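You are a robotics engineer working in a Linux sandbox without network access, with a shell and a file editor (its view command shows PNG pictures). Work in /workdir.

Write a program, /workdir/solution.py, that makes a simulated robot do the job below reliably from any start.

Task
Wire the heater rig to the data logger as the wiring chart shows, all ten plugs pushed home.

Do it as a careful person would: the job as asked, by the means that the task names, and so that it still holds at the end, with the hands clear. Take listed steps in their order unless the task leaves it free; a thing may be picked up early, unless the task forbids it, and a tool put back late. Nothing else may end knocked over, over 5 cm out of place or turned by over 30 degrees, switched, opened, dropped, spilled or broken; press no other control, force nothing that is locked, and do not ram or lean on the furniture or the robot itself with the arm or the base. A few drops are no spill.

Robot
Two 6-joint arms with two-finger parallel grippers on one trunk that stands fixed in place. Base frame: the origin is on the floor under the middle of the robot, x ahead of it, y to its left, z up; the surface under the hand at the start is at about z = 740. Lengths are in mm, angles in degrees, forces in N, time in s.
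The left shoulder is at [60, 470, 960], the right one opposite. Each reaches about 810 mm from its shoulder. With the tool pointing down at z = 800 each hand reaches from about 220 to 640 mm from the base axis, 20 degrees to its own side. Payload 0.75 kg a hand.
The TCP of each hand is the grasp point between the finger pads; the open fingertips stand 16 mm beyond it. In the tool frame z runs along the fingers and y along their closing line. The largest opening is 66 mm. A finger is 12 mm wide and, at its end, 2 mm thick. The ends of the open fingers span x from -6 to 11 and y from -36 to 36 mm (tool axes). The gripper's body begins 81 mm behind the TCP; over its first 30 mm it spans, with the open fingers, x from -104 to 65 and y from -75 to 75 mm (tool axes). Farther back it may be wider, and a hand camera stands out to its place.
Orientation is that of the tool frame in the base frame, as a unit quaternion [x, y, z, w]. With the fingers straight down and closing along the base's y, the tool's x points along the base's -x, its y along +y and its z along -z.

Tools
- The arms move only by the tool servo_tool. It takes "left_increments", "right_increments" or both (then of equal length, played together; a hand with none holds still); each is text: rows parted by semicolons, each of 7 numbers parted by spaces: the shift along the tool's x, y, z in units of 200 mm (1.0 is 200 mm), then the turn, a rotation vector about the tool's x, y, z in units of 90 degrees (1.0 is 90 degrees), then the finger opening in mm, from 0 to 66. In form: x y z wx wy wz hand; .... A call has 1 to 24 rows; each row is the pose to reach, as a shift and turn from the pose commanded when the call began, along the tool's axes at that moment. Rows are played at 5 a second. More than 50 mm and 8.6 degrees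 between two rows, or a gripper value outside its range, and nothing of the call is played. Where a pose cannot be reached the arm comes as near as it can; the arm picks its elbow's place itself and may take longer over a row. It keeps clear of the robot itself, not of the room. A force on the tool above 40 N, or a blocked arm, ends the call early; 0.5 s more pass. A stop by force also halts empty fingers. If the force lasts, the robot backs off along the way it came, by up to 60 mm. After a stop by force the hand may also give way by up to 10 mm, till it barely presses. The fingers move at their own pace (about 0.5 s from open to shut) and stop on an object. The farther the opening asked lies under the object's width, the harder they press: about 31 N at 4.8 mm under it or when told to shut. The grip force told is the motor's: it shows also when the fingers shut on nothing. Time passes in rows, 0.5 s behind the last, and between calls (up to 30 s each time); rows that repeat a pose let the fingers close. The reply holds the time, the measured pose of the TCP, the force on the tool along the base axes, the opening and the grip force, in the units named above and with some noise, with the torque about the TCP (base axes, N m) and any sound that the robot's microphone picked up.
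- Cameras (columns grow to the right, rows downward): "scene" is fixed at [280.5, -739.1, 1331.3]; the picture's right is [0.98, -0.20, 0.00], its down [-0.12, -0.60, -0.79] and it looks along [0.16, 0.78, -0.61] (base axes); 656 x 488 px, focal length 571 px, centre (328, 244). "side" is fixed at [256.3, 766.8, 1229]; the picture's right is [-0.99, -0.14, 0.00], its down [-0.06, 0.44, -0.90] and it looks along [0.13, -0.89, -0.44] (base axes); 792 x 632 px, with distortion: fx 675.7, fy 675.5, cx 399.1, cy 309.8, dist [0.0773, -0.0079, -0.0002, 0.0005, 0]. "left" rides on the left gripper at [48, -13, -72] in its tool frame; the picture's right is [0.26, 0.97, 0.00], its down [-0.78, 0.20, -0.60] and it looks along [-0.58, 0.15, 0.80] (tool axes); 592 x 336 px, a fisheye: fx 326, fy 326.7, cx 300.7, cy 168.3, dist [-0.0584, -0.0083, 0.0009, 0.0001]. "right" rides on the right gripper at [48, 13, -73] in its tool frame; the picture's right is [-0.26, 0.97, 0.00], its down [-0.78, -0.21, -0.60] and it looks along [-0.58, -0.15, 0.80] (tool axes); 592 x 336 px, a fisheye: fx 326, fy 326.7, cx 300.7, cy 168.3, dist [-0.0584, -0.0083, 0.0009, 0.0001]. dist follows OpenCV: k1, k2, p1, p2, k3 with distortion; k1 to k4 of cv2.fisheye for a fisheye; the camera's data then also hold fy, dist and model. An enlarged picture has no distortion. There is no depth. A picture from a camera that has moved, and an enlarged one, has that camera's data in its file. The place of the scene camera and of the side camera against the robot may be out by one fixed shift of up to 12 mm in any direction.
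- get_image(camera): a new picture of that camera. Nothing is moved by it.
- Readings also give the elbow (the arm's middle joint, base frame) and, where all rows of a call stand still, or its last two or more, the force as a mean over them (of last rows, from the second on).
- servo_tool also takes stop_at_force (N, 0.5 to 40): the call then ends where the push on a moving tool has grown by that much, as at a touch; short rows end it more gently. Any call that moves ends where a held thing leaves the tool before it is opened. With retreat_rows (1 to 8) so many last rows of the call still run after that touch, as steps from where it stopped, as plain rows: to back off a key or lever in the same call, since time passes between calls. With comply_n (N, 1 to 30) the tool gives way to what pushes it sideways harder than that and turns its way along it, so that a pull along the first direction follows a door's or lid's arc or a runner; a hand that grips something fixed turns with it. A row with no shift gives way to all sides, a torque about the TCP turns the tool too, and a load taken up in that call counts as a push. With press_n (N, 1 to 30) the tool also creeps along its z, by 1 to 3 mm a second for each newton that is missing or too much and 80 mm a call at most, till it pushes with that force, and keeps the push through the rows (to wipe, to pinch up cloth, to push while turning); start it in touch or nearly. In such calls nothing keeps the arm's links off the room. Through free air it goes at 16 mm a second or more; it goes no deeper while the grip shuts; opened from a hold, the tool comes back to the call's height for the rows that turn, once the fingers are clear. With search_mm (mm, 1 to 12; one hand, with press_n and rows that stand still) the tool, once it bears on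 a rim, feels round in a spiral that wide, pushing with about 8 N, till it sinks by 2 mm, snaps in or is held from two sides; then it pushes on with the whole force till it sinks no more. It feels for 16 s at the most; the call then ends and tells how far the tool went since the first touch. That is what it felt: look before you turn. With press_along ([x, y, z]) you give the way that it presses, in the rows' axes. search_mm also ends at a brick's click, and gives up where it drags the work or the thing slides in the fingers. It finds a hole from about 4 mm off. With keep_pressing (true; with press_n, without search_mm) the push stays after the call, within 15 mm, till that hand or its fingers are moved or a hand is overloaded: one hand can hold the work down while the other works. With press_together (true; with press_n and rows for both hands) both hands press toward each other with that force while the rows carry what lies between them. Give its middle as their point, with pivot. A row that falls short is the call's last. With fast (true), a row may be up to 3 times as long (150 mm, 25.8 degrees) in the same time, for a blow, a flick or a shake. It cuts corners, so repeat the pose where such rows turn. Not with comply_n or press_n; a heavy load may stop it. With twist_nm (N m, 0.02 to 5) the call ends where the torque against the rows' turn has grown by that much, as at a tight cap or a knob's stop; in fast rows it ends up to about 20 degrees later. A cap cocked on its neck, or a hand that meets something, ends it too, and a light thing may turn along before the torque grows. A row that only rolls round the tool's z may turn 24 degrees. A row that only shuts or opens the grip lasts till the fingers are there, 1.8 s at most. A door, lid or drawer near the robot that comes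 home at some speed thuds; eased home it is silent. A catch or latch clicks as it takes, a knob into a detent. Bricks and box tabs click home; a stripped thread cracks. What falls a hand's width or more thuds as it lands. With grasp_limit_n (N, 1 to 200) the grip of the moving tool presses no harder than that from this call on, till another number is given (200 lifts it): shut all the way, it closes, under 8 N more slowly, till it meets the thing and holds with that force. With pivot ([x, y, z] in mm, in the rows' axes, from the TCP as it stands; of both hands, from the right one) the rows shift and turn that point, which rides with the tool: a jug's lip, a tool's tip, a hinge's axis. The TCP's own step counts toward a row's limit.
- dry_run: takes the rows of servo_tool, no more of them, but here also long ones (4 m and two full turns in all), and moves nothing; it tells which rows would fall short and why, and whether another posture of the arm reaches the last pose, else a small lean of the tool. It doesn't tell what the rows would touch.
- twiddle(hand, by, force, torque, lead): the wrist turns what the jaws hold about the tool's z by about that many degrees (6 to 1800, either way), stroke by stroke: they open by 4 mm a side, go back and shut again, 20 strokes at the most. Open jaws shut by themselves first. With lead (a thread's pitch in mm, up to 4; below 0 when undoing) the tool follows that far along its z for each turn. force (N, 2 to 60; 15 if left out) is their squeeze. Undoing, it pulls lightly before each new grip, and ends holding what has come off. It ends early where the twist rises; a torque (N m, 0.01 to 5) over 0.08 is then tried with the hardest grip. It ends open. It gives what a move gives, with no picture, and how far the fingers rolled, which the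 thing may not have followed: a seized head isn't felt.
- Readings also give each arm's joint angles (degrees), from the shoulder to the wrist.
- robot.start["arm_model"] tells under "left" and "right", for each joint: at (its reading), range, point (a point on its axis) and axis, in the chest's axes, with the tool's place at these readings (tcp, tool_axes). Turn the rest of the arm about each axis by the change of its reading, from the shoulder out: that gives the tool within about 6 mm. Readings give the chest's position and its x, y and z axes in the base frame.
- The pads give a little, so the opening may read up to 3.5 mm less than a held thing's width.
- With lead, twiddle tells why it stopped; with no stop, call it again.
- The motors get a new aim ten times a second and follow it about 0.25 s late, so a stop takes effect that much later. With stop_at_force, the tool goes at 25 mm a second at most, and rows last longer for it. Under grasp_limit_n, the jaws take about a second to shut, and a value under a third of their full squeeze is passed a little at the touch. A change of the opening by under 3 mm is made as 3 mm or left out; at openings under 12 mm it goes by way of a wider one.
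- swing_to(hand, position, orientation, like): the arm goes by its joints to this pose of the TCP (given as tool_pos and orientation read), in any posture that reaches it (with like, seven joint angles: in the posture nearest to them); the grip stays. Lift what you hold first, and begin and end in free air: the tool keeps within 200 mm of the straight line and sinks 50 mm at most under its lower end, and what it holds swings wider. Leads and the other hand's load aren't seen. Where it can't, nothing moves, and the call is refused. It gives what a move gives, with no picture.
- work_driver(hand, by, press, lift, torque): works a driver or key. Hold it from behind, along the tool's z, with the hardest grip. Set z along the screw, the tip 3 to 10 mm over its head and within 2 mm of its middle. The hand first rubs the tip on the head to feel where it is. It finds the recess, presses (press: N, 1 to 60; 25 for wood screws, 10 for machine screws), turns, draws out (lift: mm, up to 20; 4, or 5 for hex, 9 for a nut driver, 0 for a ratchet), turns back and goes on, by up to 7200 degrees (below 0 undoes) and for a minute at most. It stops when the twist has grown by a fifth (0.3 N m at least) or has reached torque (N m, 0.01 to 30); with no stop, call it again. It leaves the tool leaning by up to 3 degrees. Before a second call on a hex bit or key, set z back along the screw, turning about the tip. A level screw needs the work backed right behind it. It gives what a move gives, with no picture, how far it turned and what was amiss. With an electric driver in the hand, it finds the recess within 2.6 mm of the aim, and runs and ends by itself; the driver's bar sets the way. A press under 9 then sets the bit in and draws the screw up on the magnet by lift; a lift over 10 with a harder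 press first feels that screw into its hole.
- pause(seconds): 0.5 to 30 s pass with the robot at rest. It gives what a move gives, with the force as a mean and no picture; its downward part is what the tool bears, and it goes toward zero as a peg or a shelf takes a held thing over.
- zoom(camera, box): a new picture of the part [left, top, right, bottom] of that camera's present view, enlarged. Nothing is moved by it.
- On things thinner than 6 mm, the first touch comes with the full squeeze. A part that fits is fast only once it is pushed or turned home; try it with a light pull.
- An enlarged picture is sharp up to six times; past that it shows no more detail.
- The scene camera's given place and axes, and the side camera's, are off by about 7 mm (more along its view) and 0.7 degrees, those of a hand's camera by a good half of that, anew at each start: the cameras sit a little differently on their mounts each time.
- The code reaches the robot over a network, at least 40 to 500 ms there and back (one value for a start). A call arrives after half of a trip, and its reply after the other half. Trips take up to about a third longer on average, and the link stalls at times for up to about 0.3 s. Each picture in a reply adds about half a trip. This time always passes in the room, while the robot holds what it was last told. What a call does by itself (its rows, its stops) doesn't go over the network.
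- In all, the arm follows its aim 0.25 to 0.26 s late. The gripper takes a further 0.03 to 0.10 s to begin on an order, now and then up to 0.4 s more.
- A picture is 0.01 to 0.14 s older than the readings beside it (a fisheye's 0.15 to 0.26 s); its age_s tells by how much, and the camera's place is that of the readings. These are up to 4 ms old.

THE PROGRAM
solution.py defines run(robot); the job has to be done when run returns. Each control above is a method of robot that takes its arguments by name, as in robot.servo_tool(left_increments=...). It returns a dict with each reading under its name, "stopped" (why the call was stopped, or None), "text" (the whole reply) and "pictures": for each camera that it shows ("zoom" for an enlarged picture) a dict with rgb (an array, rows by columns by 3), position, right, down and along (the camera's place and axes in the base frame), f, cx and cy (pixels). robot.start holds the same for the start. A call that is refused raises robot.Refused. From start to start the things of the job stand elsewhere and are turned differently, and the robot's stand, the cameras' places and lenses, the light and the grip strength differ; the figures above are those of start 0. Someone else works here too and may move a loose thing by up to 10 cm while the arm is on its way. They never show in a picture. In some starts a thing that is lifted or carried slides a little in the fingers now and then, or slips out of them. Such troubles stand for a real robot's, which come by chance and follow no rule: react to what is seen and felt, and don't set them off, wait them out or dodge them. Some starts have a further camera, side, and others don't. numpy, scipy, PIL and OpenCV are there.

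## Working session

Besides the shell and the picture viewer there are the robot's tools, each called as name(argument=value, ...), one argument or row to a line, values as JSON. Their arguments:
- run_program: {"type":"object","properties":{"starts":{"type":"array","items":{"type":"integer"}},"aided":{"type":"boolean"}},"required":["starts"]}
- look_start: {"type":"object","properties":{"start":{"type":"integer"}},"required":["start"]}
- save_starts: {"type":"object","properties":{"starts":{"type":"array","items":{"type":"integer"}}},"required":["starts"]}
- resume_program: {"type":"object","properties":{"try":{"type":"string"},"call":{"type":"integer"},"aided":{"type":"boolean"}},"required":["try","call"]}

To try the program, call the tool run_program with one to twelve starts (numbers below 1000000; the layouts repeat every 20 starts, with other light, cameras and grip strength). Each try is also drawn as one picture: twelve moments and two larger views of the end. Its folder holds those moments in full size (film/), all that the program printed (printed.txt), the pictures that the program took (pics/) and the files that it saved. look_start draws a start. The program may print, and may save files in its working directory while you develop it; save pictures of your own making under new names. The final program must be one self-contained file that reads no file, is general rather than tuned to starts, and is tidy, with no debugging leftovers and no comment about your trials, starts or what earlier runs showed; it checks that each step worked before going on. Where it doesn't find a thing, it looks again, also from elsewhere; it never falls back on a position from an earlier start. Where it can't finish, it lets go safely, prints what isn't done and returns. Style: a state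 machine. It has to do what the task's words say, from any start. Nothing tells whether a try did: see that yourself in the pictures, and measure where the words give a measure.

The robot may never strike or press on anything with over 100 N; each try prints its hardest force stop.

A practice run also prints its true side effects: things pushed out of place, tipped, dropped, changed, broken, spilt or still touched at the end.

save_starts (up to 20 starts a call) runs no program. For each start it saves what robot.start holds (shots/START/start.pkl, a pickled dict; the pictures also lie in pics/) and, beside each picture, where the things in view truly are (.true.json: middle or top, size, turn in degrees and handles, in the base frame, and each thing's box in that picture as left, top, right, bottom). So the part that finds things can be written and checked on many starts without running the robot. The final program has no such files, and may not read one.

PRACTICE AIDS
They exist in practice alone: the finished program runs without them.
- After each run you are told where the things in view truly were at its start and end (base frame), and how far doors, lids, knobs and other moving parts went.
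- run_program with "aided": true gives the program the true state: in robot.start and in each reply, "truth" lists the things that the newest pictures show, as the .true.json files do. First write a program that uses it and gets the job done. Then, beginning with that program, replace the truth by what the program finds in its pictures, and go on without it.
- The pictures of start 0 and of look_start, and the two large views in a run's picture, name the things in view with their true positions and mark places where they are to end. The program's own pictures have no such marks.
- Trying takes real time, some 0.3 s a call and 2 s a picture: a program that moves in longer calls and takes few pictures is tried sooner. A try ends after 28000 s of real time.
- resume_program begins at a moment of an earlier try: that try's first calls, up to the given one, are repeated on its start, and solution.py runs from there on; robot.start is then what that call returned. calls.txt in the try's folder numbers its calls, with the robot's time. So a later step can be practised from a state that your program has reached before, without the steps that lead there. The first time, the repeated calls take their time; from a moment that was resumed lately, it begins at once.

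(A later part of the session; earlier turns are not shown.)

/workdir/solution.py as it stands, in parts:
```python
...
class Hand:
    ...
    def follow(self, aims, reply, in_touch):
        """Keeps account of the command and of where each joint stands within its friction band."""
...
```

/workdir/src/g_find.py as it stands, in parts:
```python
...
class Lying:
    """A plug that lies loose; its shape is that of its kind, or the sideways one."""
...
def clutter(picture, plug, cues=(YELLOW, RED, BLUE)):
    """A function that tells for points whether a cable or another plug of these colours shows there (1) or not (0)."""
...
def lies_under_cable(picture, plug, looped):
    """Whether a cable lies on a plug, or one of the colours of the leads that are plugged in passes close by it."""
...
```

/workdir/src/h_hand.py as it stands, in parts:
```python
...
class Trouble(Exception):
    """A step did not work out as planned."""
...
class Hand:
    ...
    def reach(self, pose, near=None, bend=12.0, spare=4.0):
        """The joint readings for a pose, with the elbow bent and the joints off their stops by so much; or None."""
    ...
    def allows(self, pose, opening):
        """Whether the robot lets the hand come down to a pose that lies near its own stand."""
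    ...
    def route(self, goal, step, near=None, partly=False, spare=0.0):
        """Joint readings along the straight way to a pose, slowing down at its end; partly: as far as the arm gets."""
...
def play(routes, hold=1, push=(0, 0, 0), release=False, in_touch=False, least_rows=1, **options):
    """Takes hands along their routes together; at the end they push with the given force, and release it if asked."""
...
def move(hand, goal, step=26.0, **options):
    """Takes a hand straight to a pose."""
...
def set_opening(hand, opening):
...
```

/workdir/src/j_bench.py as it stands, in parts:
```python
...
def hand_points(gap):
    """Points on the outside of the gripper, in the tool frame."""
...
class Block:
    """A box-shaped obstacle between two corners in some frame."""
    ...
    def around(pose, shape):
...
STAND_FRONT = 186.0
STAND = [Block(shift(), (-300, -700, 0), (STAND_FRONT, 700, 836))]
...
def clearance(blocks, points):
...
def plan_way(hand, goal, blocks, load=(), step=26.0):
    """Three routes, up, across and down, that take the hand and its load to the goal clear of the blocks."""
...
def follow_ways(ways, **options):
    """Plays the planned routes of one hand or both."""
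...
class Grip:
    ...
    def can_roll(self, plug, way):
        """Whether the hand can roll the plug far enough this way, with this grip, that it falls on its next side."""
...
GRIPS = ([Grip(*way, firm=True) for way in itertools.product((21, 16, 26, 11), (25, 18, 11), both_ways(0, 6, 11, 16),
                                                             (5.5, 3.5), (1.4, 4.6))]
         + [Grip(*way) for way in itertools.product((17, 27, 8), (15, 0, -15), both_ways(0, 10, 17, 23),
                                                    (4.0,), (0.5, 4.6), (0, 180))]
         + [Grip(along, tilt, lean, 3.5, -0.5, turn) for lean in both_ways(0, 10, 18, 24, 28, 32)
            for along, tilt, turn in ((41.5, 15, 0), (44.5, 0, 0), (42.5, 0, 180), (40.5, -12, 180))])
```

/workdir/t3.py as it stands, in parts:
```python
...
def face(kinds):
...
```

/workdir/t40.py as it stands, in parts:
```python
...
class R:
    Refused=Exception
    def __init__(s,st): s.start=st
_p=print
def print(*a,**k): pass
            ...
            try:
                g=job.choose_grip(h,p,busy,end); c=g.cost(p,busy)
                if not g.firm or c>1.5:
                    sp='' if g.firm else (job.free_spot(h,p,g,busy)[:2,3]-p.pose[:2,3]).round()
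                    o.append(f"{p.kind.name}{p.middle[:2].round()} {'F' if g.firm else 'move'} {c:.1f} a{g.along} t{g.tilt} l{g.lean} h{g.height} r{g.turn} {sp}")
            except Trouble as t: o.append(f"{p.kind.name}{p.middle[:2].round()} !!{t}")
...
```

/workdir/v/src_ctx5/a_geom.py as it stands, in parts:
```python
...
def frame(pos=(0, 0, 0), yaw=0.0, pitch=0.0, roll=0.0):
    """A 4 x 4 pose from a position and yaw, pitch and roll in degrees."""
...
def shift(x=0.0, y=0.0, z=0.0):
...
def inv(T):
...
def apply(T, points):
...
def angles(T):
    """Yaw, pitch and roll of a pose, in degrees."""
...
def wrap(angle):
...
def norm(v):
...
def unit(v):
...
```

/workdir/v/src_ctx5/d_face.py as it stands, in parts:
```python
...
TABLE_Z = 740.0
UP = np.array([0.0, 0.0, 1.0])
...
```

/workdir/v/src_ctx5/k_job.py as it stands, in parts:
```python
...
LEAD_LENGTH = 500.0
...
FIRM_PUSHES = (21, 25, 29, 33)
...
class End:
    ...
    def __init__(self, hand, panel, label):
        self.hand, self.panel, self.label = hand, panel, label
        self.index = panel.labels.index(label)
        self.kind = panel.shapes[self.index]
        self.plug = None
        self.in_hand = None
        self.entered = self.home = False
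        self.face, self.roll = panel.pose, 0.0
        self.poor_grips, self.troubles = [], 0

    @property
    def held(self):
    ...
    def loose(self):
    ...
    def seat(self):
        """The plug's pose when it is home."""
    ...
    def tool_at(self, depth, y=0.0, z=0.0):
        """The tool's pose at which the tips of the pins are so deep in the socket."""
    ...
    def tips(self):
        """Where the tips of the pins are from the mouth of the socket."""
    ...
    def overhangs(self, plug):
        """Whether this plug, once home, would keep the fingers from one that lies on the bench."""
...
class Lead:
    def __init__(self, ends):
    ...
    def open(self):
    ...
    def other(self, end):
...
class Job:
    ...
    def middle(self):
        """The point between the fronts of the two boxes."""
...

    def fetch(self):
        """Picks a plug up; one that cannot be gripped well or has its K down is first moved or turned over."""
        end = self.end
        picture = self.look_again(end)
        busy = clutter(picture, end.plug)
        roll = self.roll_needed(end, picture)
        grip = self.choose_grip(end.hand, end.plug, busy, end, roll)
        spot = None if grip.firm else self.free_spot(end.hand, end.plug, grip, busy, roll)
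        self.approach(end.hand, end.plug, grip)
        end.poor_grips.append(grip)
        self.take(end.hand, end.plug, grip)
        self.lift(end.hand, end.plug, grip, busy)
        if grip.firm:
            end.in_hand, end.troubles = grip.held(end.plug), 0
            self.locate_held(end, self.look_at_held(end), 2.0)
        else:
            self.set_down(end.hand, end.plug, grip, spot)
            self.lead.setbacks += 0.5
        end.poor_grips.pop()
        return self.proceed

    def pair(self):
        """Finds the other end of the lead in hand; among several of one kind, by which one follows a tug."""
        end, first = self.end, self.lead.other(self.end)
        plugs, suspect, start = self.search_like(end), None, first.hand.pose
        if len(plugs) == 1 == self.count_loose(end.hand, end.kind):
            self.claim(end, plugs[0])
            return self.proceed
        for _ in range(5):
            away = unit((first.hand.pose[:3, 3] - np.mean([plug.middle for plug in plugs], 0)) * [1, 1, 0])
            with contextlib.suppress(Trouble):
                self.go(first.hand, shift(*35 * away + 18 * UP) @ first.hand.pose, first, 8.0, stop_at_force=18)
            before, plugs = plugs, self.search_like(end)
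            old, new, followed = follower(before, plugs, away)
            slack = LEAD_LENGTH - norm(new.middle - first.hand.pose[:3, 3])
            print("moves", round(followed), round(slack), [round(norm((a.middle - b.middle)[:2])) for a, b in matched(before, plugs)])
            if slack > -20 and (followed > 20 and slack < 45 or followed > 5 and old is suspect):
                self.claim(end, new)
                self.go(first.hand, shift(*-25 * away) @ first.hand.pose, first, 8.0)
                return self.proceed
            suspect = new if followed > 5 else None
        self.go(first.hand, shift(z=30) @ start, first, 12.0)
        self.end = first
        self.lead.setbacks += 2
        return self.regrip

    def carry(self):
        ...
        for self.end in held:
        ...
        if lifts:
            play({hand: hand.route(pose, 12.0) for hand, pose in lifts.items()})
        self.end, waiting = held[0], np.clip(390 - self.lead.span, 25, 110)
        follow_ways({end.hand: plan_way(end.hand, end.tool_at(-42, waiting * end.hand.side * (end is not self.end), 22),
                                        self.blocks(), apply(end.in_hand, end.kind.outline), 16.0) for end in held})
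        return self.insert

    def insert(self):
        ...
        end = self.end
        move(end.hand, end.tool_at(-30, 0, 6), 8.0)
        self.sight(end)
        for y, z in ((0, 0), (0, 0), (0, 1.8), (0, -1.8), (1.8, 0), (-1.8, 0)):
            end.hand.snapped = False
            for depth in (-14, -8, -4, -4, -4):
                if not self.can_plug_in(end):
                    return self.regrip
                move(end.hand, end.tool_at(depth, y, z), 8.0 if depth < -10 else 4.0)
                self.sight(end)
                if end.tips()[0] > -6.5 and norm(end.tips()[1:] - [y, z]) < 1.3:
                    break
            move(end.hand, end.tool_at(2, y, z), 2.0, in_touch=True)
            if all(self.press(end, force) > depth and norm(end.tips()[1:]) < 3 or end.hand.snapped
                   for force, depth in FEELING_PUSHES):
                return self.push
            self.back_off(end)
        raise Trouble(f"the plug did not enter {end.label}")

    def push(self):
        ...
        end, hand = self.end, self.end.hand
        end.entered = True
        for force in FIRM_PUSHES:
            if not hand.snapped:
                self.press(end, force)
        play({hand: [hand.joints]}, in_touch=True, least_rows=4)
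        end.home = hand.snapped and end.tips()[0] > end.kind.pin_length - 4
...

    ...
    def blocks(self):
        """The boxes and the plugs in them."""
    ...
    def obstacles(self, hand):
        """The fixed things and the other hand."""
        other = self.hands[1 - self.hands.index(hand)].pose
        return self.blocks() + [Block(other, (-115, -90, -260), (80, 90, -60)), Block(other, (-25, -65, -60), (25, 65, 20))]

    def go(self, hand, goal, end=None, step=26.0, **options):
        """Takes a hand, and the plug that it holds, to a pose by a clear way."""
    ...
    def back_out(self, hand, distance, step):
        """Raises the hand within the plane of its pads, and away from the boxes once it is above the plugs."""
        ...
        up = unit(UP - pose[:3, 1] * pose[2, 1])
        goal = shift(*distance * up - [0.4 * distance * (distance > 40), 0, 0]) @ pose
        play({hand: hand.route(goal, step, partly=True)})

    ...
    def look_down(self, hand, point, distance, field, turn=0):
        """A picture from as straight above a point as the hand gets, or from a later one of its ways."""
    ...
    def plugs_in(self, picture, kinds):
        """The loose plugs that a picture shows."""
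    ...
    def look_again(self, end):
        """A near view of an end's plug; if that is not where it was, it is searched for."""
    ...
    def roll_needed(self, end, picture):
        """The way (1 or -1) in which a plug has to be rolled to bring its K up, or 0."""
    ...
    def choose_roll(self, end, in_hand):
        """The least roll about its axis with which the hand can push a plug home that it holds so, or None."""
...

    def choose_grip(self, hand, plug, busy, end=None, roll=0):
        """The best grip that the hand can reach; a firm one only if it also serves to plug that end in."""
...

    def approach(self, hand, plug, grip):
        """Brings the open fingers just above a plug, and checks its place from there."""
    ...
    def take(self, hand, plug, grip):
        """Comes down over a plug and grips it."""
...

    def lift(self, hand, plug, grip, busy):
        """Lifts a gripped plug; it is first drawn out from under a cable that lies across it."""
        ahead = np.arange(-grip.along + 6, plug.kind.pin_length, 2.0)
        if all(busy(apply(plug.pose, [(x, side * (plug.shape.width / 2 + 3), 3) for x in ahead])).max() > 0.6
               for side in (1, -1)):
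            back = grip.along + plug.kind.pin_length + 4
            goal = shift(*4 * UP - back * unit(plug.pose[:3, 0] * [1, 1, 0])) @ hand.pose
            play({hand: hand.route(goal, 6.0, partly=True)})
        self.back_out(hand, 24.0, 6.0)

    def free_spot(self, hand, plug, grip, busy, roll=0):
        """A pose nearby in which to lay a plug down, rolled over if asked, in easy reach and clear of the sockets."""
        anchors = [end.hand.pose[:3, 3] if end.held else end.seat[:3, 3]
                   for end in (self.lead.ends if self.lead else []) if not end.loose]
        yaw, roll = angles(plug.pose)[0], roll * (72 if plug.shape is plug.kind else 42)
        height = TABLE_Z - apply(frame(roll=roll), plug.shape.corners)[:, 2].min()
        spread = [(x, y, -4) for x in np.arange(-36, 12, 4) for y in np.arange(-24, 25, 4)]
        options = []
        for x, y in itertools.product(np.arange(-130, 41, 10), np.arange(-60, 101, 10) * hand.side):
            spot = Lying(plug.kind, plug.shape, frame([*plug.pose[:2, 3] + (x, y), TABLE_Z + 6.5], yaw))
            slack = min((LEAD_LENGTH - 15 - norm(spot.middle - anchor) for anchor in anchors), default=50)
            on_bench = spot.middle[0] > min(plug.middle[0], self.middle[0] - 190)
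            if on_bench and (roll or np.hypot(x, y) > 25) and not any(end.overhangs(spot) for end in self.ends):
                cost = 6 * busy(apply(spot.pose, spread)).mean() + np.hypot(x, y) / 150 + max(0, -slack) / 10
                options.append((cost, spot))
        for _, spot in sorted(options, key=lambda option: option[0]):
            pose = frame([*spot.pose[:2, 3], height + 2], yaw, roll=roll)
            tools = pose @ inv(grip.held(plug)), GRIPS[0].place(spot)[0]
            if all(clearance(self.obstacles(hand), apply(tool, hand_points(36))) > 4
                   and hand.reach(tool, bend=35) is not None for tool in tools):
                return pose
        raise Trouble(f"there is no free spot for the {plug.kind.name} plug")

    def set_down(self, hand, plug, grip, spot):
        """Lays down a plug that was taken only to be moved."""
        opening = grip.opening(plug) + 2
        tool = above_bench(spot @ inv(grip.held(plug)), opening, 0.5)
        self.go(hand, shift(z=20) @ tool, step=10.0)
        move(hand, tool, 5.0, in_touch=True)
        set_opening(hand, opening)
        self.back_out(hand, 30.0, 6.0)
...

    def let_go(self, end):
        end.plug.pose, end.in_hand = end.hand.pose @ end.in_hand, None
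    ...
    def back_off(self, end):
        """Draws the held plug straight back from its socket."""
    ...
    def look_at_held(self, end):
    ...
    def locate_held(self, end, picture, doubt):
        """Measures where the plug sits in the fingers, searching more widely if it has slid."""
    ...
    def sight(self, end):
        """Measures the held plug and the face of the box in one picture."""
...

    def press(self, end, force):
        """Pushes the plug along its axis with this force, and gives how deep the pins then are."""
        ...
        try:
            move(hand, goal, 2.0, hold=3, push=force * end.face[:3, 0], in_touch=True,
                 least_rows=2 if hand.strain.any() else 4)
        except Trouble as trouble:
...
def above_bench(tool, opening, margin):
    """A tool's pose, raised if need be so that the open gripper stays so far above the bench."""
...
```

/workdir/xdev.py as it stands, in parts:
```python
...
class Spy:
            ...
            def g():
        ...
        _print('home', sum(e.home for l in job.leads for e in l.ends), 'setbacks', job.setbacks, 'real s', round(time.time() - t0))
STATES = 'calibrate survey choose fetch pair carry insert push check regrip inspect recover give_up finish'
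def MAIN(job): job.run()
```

View /workdir/v/a.png

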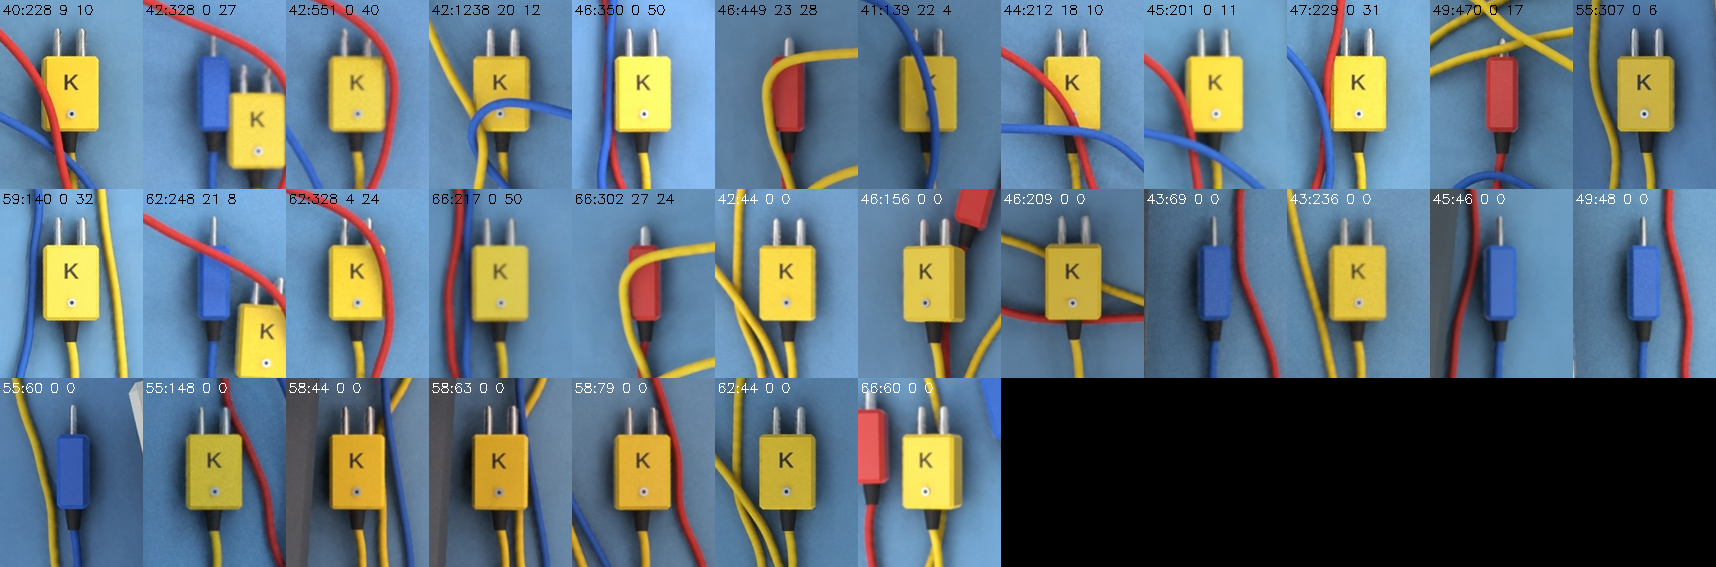

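```bash
cd /workdir && python3 - <<'E'
def sub(f,a,b,n=1):
    s=open(f).read(); assert s.count(a)>=1,(f,a); assert n==0 or s.count(a)==n,(f,a,s.count(a)); open(f,'w').write(s.replace(a,b))
def between(f,a,b,new):
    s=open(f).read(); i=s.index(a); j=s.index(b,i); open(f,'w').write(s[:i]+new+s[j:])
J='src/k_job.py'
sub(J,'''        self.poor_grips, self.troubles = [], 0
''','''        self.poor_grips = []
        self.troubles = self.uncoverings = self.pushes = 0
''')
between(J,'    def fetch(self):','    def pair(self):','''    def fetch(self):
        """Picks a plug up; one that lies under a cable, cannot be gripped well or has its K down is first moved."""
        end = self.end
        picture = self.look_again(end)
        busy = clutter(picture, end.plug)
        looped = {lead.kind.cue for lead in self.leads if lead.begun}
        covered = end.uncoverings < 3 and lies_under_cable(picture, end.plug, looped)
        end.uncoverings += covered
        roll = self.roll_needed(end, picture)
        grip = self.choose_grip(end.hand, end.plug, busy, end.poor_grips, None if covered else end, roll)
        end.poor_grips.append(grip)
        if grip.firm:
            self.pick_up(end.hand, end.plug, grip, busy)
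            end.in_hand, end.troubles, end.pushes = grip.held(end.plug), 0, 0
            self.locate_held(end, self.look_at_held(end), 2.0)
        else:
            self.relocate(end.hand, end.plug, grip, busy, roll)
            self.lead.setbacks += 0.5
        end.poor_grips.pop()
        return self.proceed

''')
sub(J,'''            play({hand: hand.route(pose, 12.0) for hand, pose in lifts.items()})
''','''            play({hand: hand.route(pose, 12.0, partly=True, spare=2.0) for hand, pose in lifts.items()})
''')
sub(J,'''        follow_ways({end.hand: plan_way(end.hand, end.tool_at(-42, waiting * end.hand.side * (end is not self.end), 22),
                                        self.blocks(), apply(end.in_hand, end.kind.outline), 16.0) for end in held})
''','''        follow_ways({end.hand: plan_way(end.hand, end.tool_at(-42, waiting * end.hand.side * (end is not self.end), 22),
                                        self.blocks() + STAND, apply(end.in_hand, end.kind.outline), 16.0) for end in held})
''')
sub(J,'''        end.entered = True
        for force in FIRM_PUSHES:
            if not hand.snapped:
                self.press(end, force)
''','''        end.entered, end.pushes = True, end.pushes + 1
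        for force in FIRM_PUSHES:
            if not hand.snapped:
                self.press(end, force, release=True)
''')
sub(J,'''        self.sight(end)
        return self.push

''','''        self.sight(end)
        return self.push if end.pushes < 2 else self.pull_out

    def pull_out(self):
        """Pulls out a plug that will not go home, as something may be caught behind it, and lays it down."""
        end = self.end
        for force in (5, 12, 20, 28):
            move(end.hand, end.tool_at(-5), 3.0, hold=2, push=-force * end.face[:3, 0], release=True, in_touch=True)
            self.sight(end)
            if end.tips()[0] < -1:
                end.entered = end.hand.snapped = False
                end.uncoverings = 0
                self.back_off(end)
                return self.regrip
        raise Trouble(f"the plug does not come out of {end.label}")

''')
sub(J,'''        return self.blocks() + [Block(other, (-115, -90, -260), (80, 90, -60)), Block(other, (-25, -65, -60), (25, 65, 20))]
''','''        return [*self.blocks(), *STAND, Block(other, (-115, -90, -260), (80, 90, -60)), Block(other, (-25, -65, -60), (25, 65, 20))]

    def room_at(self, hand, tool, opening, bend):
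        """How far the hand would be from all obstacles at a pose; below zero if it cannot get there."""
        points = apply(tool, hand_points(opening))
        room = clearance(self.obstacles(hand), points)
        if room < 0 or hand.reach(tool, bend=bend) is None or clearance(STAND, points) < 25 and not hand.allows(tool, opening):
            return -1.0
        return room
''')
sub(J,'''        goal = shift(*distance * up - [0.4 * distance * (distance > 40), 0, 0]) @ pose
''','''        away = 0.4 * distance * (distance > 40 and pose[0, 3] > STAND_FRONT + 130)
        goal = shift(*distance * up - [away, 0, 0]) @ pose
''')
between(J,'    def choose_grip(self','    def approach(self','''    def choose_grip(self, hand, plug, busy, poor_grips=(), end=None, roll=0):
        """The best grip that the hand can reach; a firm one only if an end is given and can be plugged in with it."""
        neighbours = [Block.around(other.pose, other.shape) for other in self.loose[hand]
                      if 12 < norm(other.middle - plug.middle) < 120]
        options = []
        for grip in GRIPS:
            cost = grip.cost(plug, busy) if (grip.can_roll(plug, roll) if roll else end or not grip.firm) else None
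            if cost is not None:
                options.append((cost + sum(map(grip.resembles, poor_grips)), grip))
        best, rolls = (np.inf, None), {}
        for cost, grip in sorted(options, key=lambda option: option[0]):
            if cost >= best[0]:
                break
            tool, opening = grip.place(plug)[0], grip.opening(plug)
            cost += np.clip(2.5 - clearance(neighbours, apply(tool, hand_points(opening))), 0, 6)
            room = self.room_at(hand, tool, opening, 25) if cost < best[0] else -1
            cost += 0.25 * max(0.0, 5 - room)
            if room < 2.0 * grip.firm or cost >= best[0]:
                continue
            if grip.firm and (grip.along, grip.tilt) not in rolls:
                rolls[grip.along, grip.tilt] = self.choose_roll(end, grip.held(plug))
            if not grip.firm or rolls[grip.along, grip.tilt] is not None:
                best = cost, grip
        if best[1] is None:
            raise Trouble(f"the {plug.kind.name} plug lies where the fingers cannot get at it")
        print(f"grip {best[0]:.1f} {list(vars(best[1]).values())} roll {roll}", plug.middle, angles(plug.pose))
        return best[1]

    def pick_up(self, hand, plug, grip, busy):
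        self.approach(hand, plug, grip)
        self.take(hand, plug, grip)
        self.lift(hand, plug, grip, busy)

''')
between(J,'    def lift(self','    def let_go(self','''    def lift(self, hand, plug, grip, busy):
        """Lifts a gripped plug; it is first drawn out from under a cable that lies across it."""
        ahead = np.arange(-grip.along + 6, plug.kind.pin_length, 2.0)
        if all(busy(apply(plug.pose, [(x, side * (plug.shape.width / 2 + 3), 3) for x in ahead])).max() > 0.6
               for side in (1, -1)):
            back = grip.along + plug.kind.pin_length + 4
            goal = shift(*4 * UP - back * unit(plug.pose[:3, 0] * [1, 1, 0])) @ hand.pose
            play({hand: hand.route(goal, 6.0, partly=True, spare=3.5)})
        self.back_out(hand, 24.0, 6.0)

    def free_spot(self, hand, plug, grip, busy, roll):
        """A pose nearby in which to lay a plug down, rolled over if asked, in easy reach and clear of the sockets."""
        tethers = [(end.hand.pose[:3, 3], LEAD_LENGTH + 60) if end.held else (end.seat[:3, 3], LEAD_LENGTH - 30)
                   for end in self.lead.ends if not end.loose]
        heading, roll = angles(plug.pose)[0], roll * (72 if plug.shape is plug.kind else 42)
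        turns = (0, np.clip(wrap(65 * hand.side - heading), -60, 60))
        height = TABLE_Z - apply(frame(roll=roll), plug.shape.corners)[:, 2].min()
        spread = [(x, y, -4) for x in np.arange(-44, 20, 2.5) for y in np.arange(-27, 28, 2.5)]
        options = []
        for x, y, turn in itertools.product(np.arange(-130, 81, 10), np.arange(-60, 101, 10) * hand.side, turns):
            spot = Lying(plug.kind, plug.shape, frame([*plug.pose[:2, 3] + (x, y), TABLE_Z + 6.5], heading + turn))
            taut = max([0, *(norm(spot.middle - anchor) - length for anchor, length in tethers)])
            on_bench = min(plug.middle[0], self.middle[0] - 190) < spot.middle[0] < self.middle[0] - 45
            if on_bench and (roll or np.hypot(x, y) > 35) and not any(end.overhangs(spot) for end in self.ends):
                crowd = np.sqrt(busy(apply(spot.pose, spread)).mean())
                options.append((3 * crowd + np.hypot(x, y) / 150 + taut / 10 + 0.3 * (turn != 0), spot))
        for _, spot in sorted(options, key=lambda option: option[0]):
            pose = frame([*spot.pose[:2, 3], height + 2], angles(spot.pose)[0], roll=roll)
            if all(self.room_at(hand, tool, 36, 35) > 4 for tool in (GRIPS[0].place(spot)[0], pose @ inv(grip.held(plug)))):
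                return pose
        raise Trouble(f"there is no free spot for the {plug.kind.name} plug")

    def relocate(self, hand, plug, grip, busy, roll=0):
        """Moves a plug to a free spot; a hand that holds the other end of the lead first gives it slack."""
        spot = self.free_spot(hand, plug, grip, busy, roll)
        print("spot", spot[:3, 3], angles(spot))
        for end in self.lead.ends:
            way = (spot[:3, 3] - end.hand.pose[:3, 3]) * [1, 1, 0]
            if end.held and norm(way) > LEAD_LENGTH - 10:
                goal = shift(*unit(way) * (norm(way) - LEAD_LENGTH + 10) + 10 * UP) @ end.hand.pose
                play({end.hand: end.hand.route(goal, 12.0, partly=True, spare=3.5)})
        self.pick_up(hand, plug, grip, busy)
        opening = grip.opening(plug) + 2
        tool = above_bench(spot @ inv(grip.held(plug)), opening, 0.5)
        self.go(hand, shift(z=20) @ tool, step=10.0)
        move(hand, tool, 5.0, in_touch=True)
        set_opening(hand, opening)
        plug.pose = spot
        self.back_out(hand, 30.0, 6.0)
        self.back_out(hand, 60.0, 20.0)

    def move_aside(self, plug):
        """Moves a plug of another lead from under the sockets."""
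        hand = next(hand for hand in self.hands if plug in self.loose[hand])
        self.lead.setbacks += 1
        picture = self.look_down(hand, plug.middle, 270, 230)
        for seen in self.plugs_in(picture, [plug.kind]) if picture else []:
            if norm(seen.middle - plug.middle) < 20:
                plug.pose, plug.shape = seen.pose, seen.shape
                busy = clutter(picture, plug)
                return self.relocate(hand, plug, self.choose_grip(hand, plug, busy), busy)

    def put_back(self, end):
        """Lays the held plug on the bench, clear of the boxes, or else right where it is."""
        hand, pose = end.hand, end.hand.pose @ end.in_hand
        for out in () if end.entered else (0, 40, 90, None):
            if out is None:
                play({hand: hand.route(shift(z=TABLE_Z + 14 - pose[2, 3]) @ hand.pose, 5.0, partly=True)}, in_touch=True)
                break
            place = min(pose[0, 3], end.face[0, 3] - 85), pose[1, 3] + out * hand.side, TABLE_Z + 11
            tool = above_bench(frame(place, angles(pose)[0]) @ inv(end.in_hand), 36, 4.0)
            with contextlib.suppress(OutOfReach):
                self.go(hand, shift(z=35) @ tool, end, 12.0)
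                move(hand, tool, 6.0, in_touch=True)
                break
        self.let_go(end)

''')
sub(J,'''    def press(self, end, force):''','''    def press(self, end, force, release=False):''')
sub(J,'''            move(hand, goal, 2.0, hold=3, push=force * end.face[:3, 0], in_touch=True,
''','''            move(hand, goal, 2.0, hold=3, push=force * end.face[:3, 0], release=release, in_touch=True,
''')
sub('xdev.py','push check regrip','push check pull_out regrip')
sub('t40.py','''    def __init__(s,st): s.start=st
''','''    def __init__(s,st): s.start=st; s.n=0
    def dry_run(s,**k): s.n+=1; return dict(text='every row is in reach')
''')
sub('t40.py','''g=job.choose_grip(h,p,busy,end); c=g.cost(p,busy)''','''job.lead=job.leads[0]; job.robot.n=0; g=job.choose_grip(h,p,busy,(),end); c=g.cost(p,busy)''')
sub('t40.py','''if not g.firm or c>1.5:''','''if not g.firm or c>1.5 or job.robot.n:''')
sub('t40.py','''job.free_spot(h,p,g,busy)''','''job.free_spot(h,p,g,busy,0)''')
sub('t40.py','''r{g.turn} {sp}"''','''r{g.turn} {sp} dry{job.robot.n}"''')
E
export OMP_NUM_THREADS=1 OPENBLAS_NUM_THREADS=1; (time python3 t40.py 0 1 2 3 4 5 6 7 8 9 > v/o1.txt 2>&1 &  time python3 t40.py 10 11 12 13 14 15 16 17 18 19 > v/o2.txt 2>&1; wait); cat v/o1.txt v/o2.txt
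```

```text
0 [538, 120] 10 yellow[ 315. -256.] F 1.9 a21 t25 l0 h4.6 r0  dry0
1 [488, 70] 10 yellow[265. 217.] F 0.0 a21 t25 l0 h1.4 r0  dry1 | red[385.  30.] F 2.5 a21 t11 l0 h1.4 r0  dry0 | blue[480. 253.] F 1.5 a21 t11 l-16 h1.4 r0  dry0 | yellow[ 271. -280.] F 0.0 a21 t25 l0 h1.4 r0  dry1
2 [538, 120] 10 yellow[404. 156.] F 1.9 a21 t25 l0 h4.6 r0  dry0 | red[528.  68.] move 6.7 a42.5 t0 l-28 h-0.5 r180 [-80.  40.] dry0 | yellow[ 402. -216.] F 1.8 a21 t25 l0 h4.6 r0  dry0 | blue[ 513. -219.] F 1.5 a21 t18 l16 h1.4 r0  dry0
3 [538, 120] 10 yellow[ 473. -276.] F 2.0 a21 t18 l0 h4.6 r0  dry0
4 [538, 120] 10 red[438. 175.] F 1.5 a26 t25 l0 h1.4 r0  dry0 | blue[509. 185.] move 4.7 a17 t0 l-23 h0.5 r0 [-120.   10.] dry0 | yellow[ 328. -223.] F 1.8 a21 t25 l0 h4.6 r0  dry0
5 [538, 120] 10 yellow[364. 184.] F 1.8 a21 t25 l0 h4.6 r0  dry0 | red[484. 137.] F 2.8 a21 t18 l0 h4.6 r0  dry0 | red[ 540. -355.] move 3.7 a17 t15 l0 h0.5 r180 [-50. -20.] dry0 | blue[ 511. -231.] F 3.7 a21 t25 l16 h1.4 r0  dry0
6 [538, 70] 10 yellow[518.  46.] move 6.0 a42.5 t0 l-18 h-0.5 r180 [-130.   20.] dry0 | yellow[ 404. -216.] F 2.4 a21 t25 l0 h4.6 r0  dry0
7 [438, 120] 10 yellow[227. 296.] F 1.3 a21 t18 l11 h1.4 r0  dry6 | yellow[260. 221.] F 0.8 a21 t18 l6 h1.4 r0  dry2 | red[389. 135.] F 2.8 a21 t18 l0 h4.6 r0  dry0 | yellow[ 226. -200.] F 4.2 a21 t11 l-11 h1.4 r0  dry5 | yellow[ 237. -275.] F 0.9 a21 t11 l-6 h1.4 r0  dry2
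8 [488, 120] 10 yellow[266. 177.] F 0.0 a21 t25 l0 h1.4 r0  dry1 | yellow[333. 176.] F 1.9 a21 t25 l0 h4.6 r0  dry0 | yellow[ 275. -320.] F 0.0 a21 t25 l0 h1.4 r0  dry1
9 [488, 120] 10 yellow[286. 254.] F 0.0 a21 t25 l0 h1.4 r0  dry1 | yellow[322. 135.] F 1.9 a21 t25 l0 h4.6 r0  dry0 | yellow[ 273. -242.] F 0.0 a21 t25 l0 h1.4 r0  dry1 | blue[ 454. -171.] F 4.1 a21 t25 l16 h1.4 r0  dry0
10 [538, 120] 10 
11 [538, 120] 10 yellow[ 406. -210.] F 1.8 a21 t25 l0 h4.6 r0  dry0
12 [538, 70] 10 
13 [438, 70] 10 yellow[255. 226.] F 0.9 a21 t11 l6 h1.4 r0  dry4 | yellow[396.  68.] F 3.4 a21 t25 l-6 h1.4 r0  dry0 | red[341.  34.] F 2.1 a21 t18 l0 h1.4 r0  dry0 | yellow[ 240. -271.] F 0.9 a21 t11 l-6 h1.4 r0  dry2 | yellow[ 361. -327.] F 2.0 a21 t18 l0 h4.6 r0  dry0
14 [438, 120] 10 yellow[216. 203.] move 4.7 a27 t0 l17 h0.5 r180 [50. 20.] dry8 | yellow[283. 174.] F 0.0 a21 t25 l0 h1.4 r0  dry1 | yellow[ 223. -294.] F 1.6 a21 t11 l-11 h1.4 r0  dry19
15 [438, 120] 10 yellow[261. 309.] F 0.8 a21 t18 l6 h1.4 r0  dry2 | yellow[264.  89.] F 3.2 a21 t25 l6 h1.4 r0  dry19 | red[427. 119.] move 4.9 a27 t15 l-23 h0.5 r0 [-70.   0.] dry0 | blue[405. 216.] F 4.4 a21 t25 l-16 h1.4 r0  dry0 | yellow[ 228. -187.] F 1.1 a21 t11 l-6 h1.4 r0  dry4 | yellow[ 241. -407.] move 4.7 a27 t0 l-17 h0.5 r180 [40.  0.] dry9 | yellow[ 421. -143.] move 6.0 a41.5 t15 l18 h-0.5 r0 [-90.   0.] dry1
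16 [538, 120] 10 yellow[ 483. -132.] F 1.8 a21 t18 l0 h4.6 r0  dry0
17 [538, 120] 10 red[510.  61.] move 4.3 a17 t0 l-17 h0.5 r0 [-50.  30.] dry0
18 [488, 120] 10 yellow[447.  88.] F 2.7 a21 t18 l-11 h1.4 r0  dry0 | red[400. 118.] F 1.7 a21 t25 l0 h4.6 r0  dry0 | yellow[ 272. -185.] F 0.0 a21 t25 l0 h1.4 r0  dry1 | yellow[ 463. -139.] move 5.7 a41.5 t15 l18 h-0.5 r0 [-110.    0.] dry0 | blue[ 457. -214.] F 2.4 a11 t25 l11 h1.4 r0  dry0
19 [488, 70] 10 yellow[282. 246.] F 0.0 a21 t25 l0 h1.4 r0  dry1 | red[399.  62.] F 1.8 a21 t18 l0 h4.6 r0  dry0 | blue[472. 162.] move 5.2 a27 t-15 l-23 h0.5 r180 [-120.   30.] dry0 | yellow[ 274. -251.] F 0.0 a21 t25 l0 h1.4 r0  dry1 | yellow[ 355. -234.] F 1.5 a26 t25 l0 h1.4 r0  dry0
real	0m24.781s
user	0m24.528s
sys	0m0.092s

real	0m26.394s
user	0m50.574s
sys	0m0.168s
```

```bash
cd /workdir
cat src/*.py xdev.py > solution.py && python3 -c "import ast;ast.parse(open('solution.py').read())"
```

```text
(no output)
```

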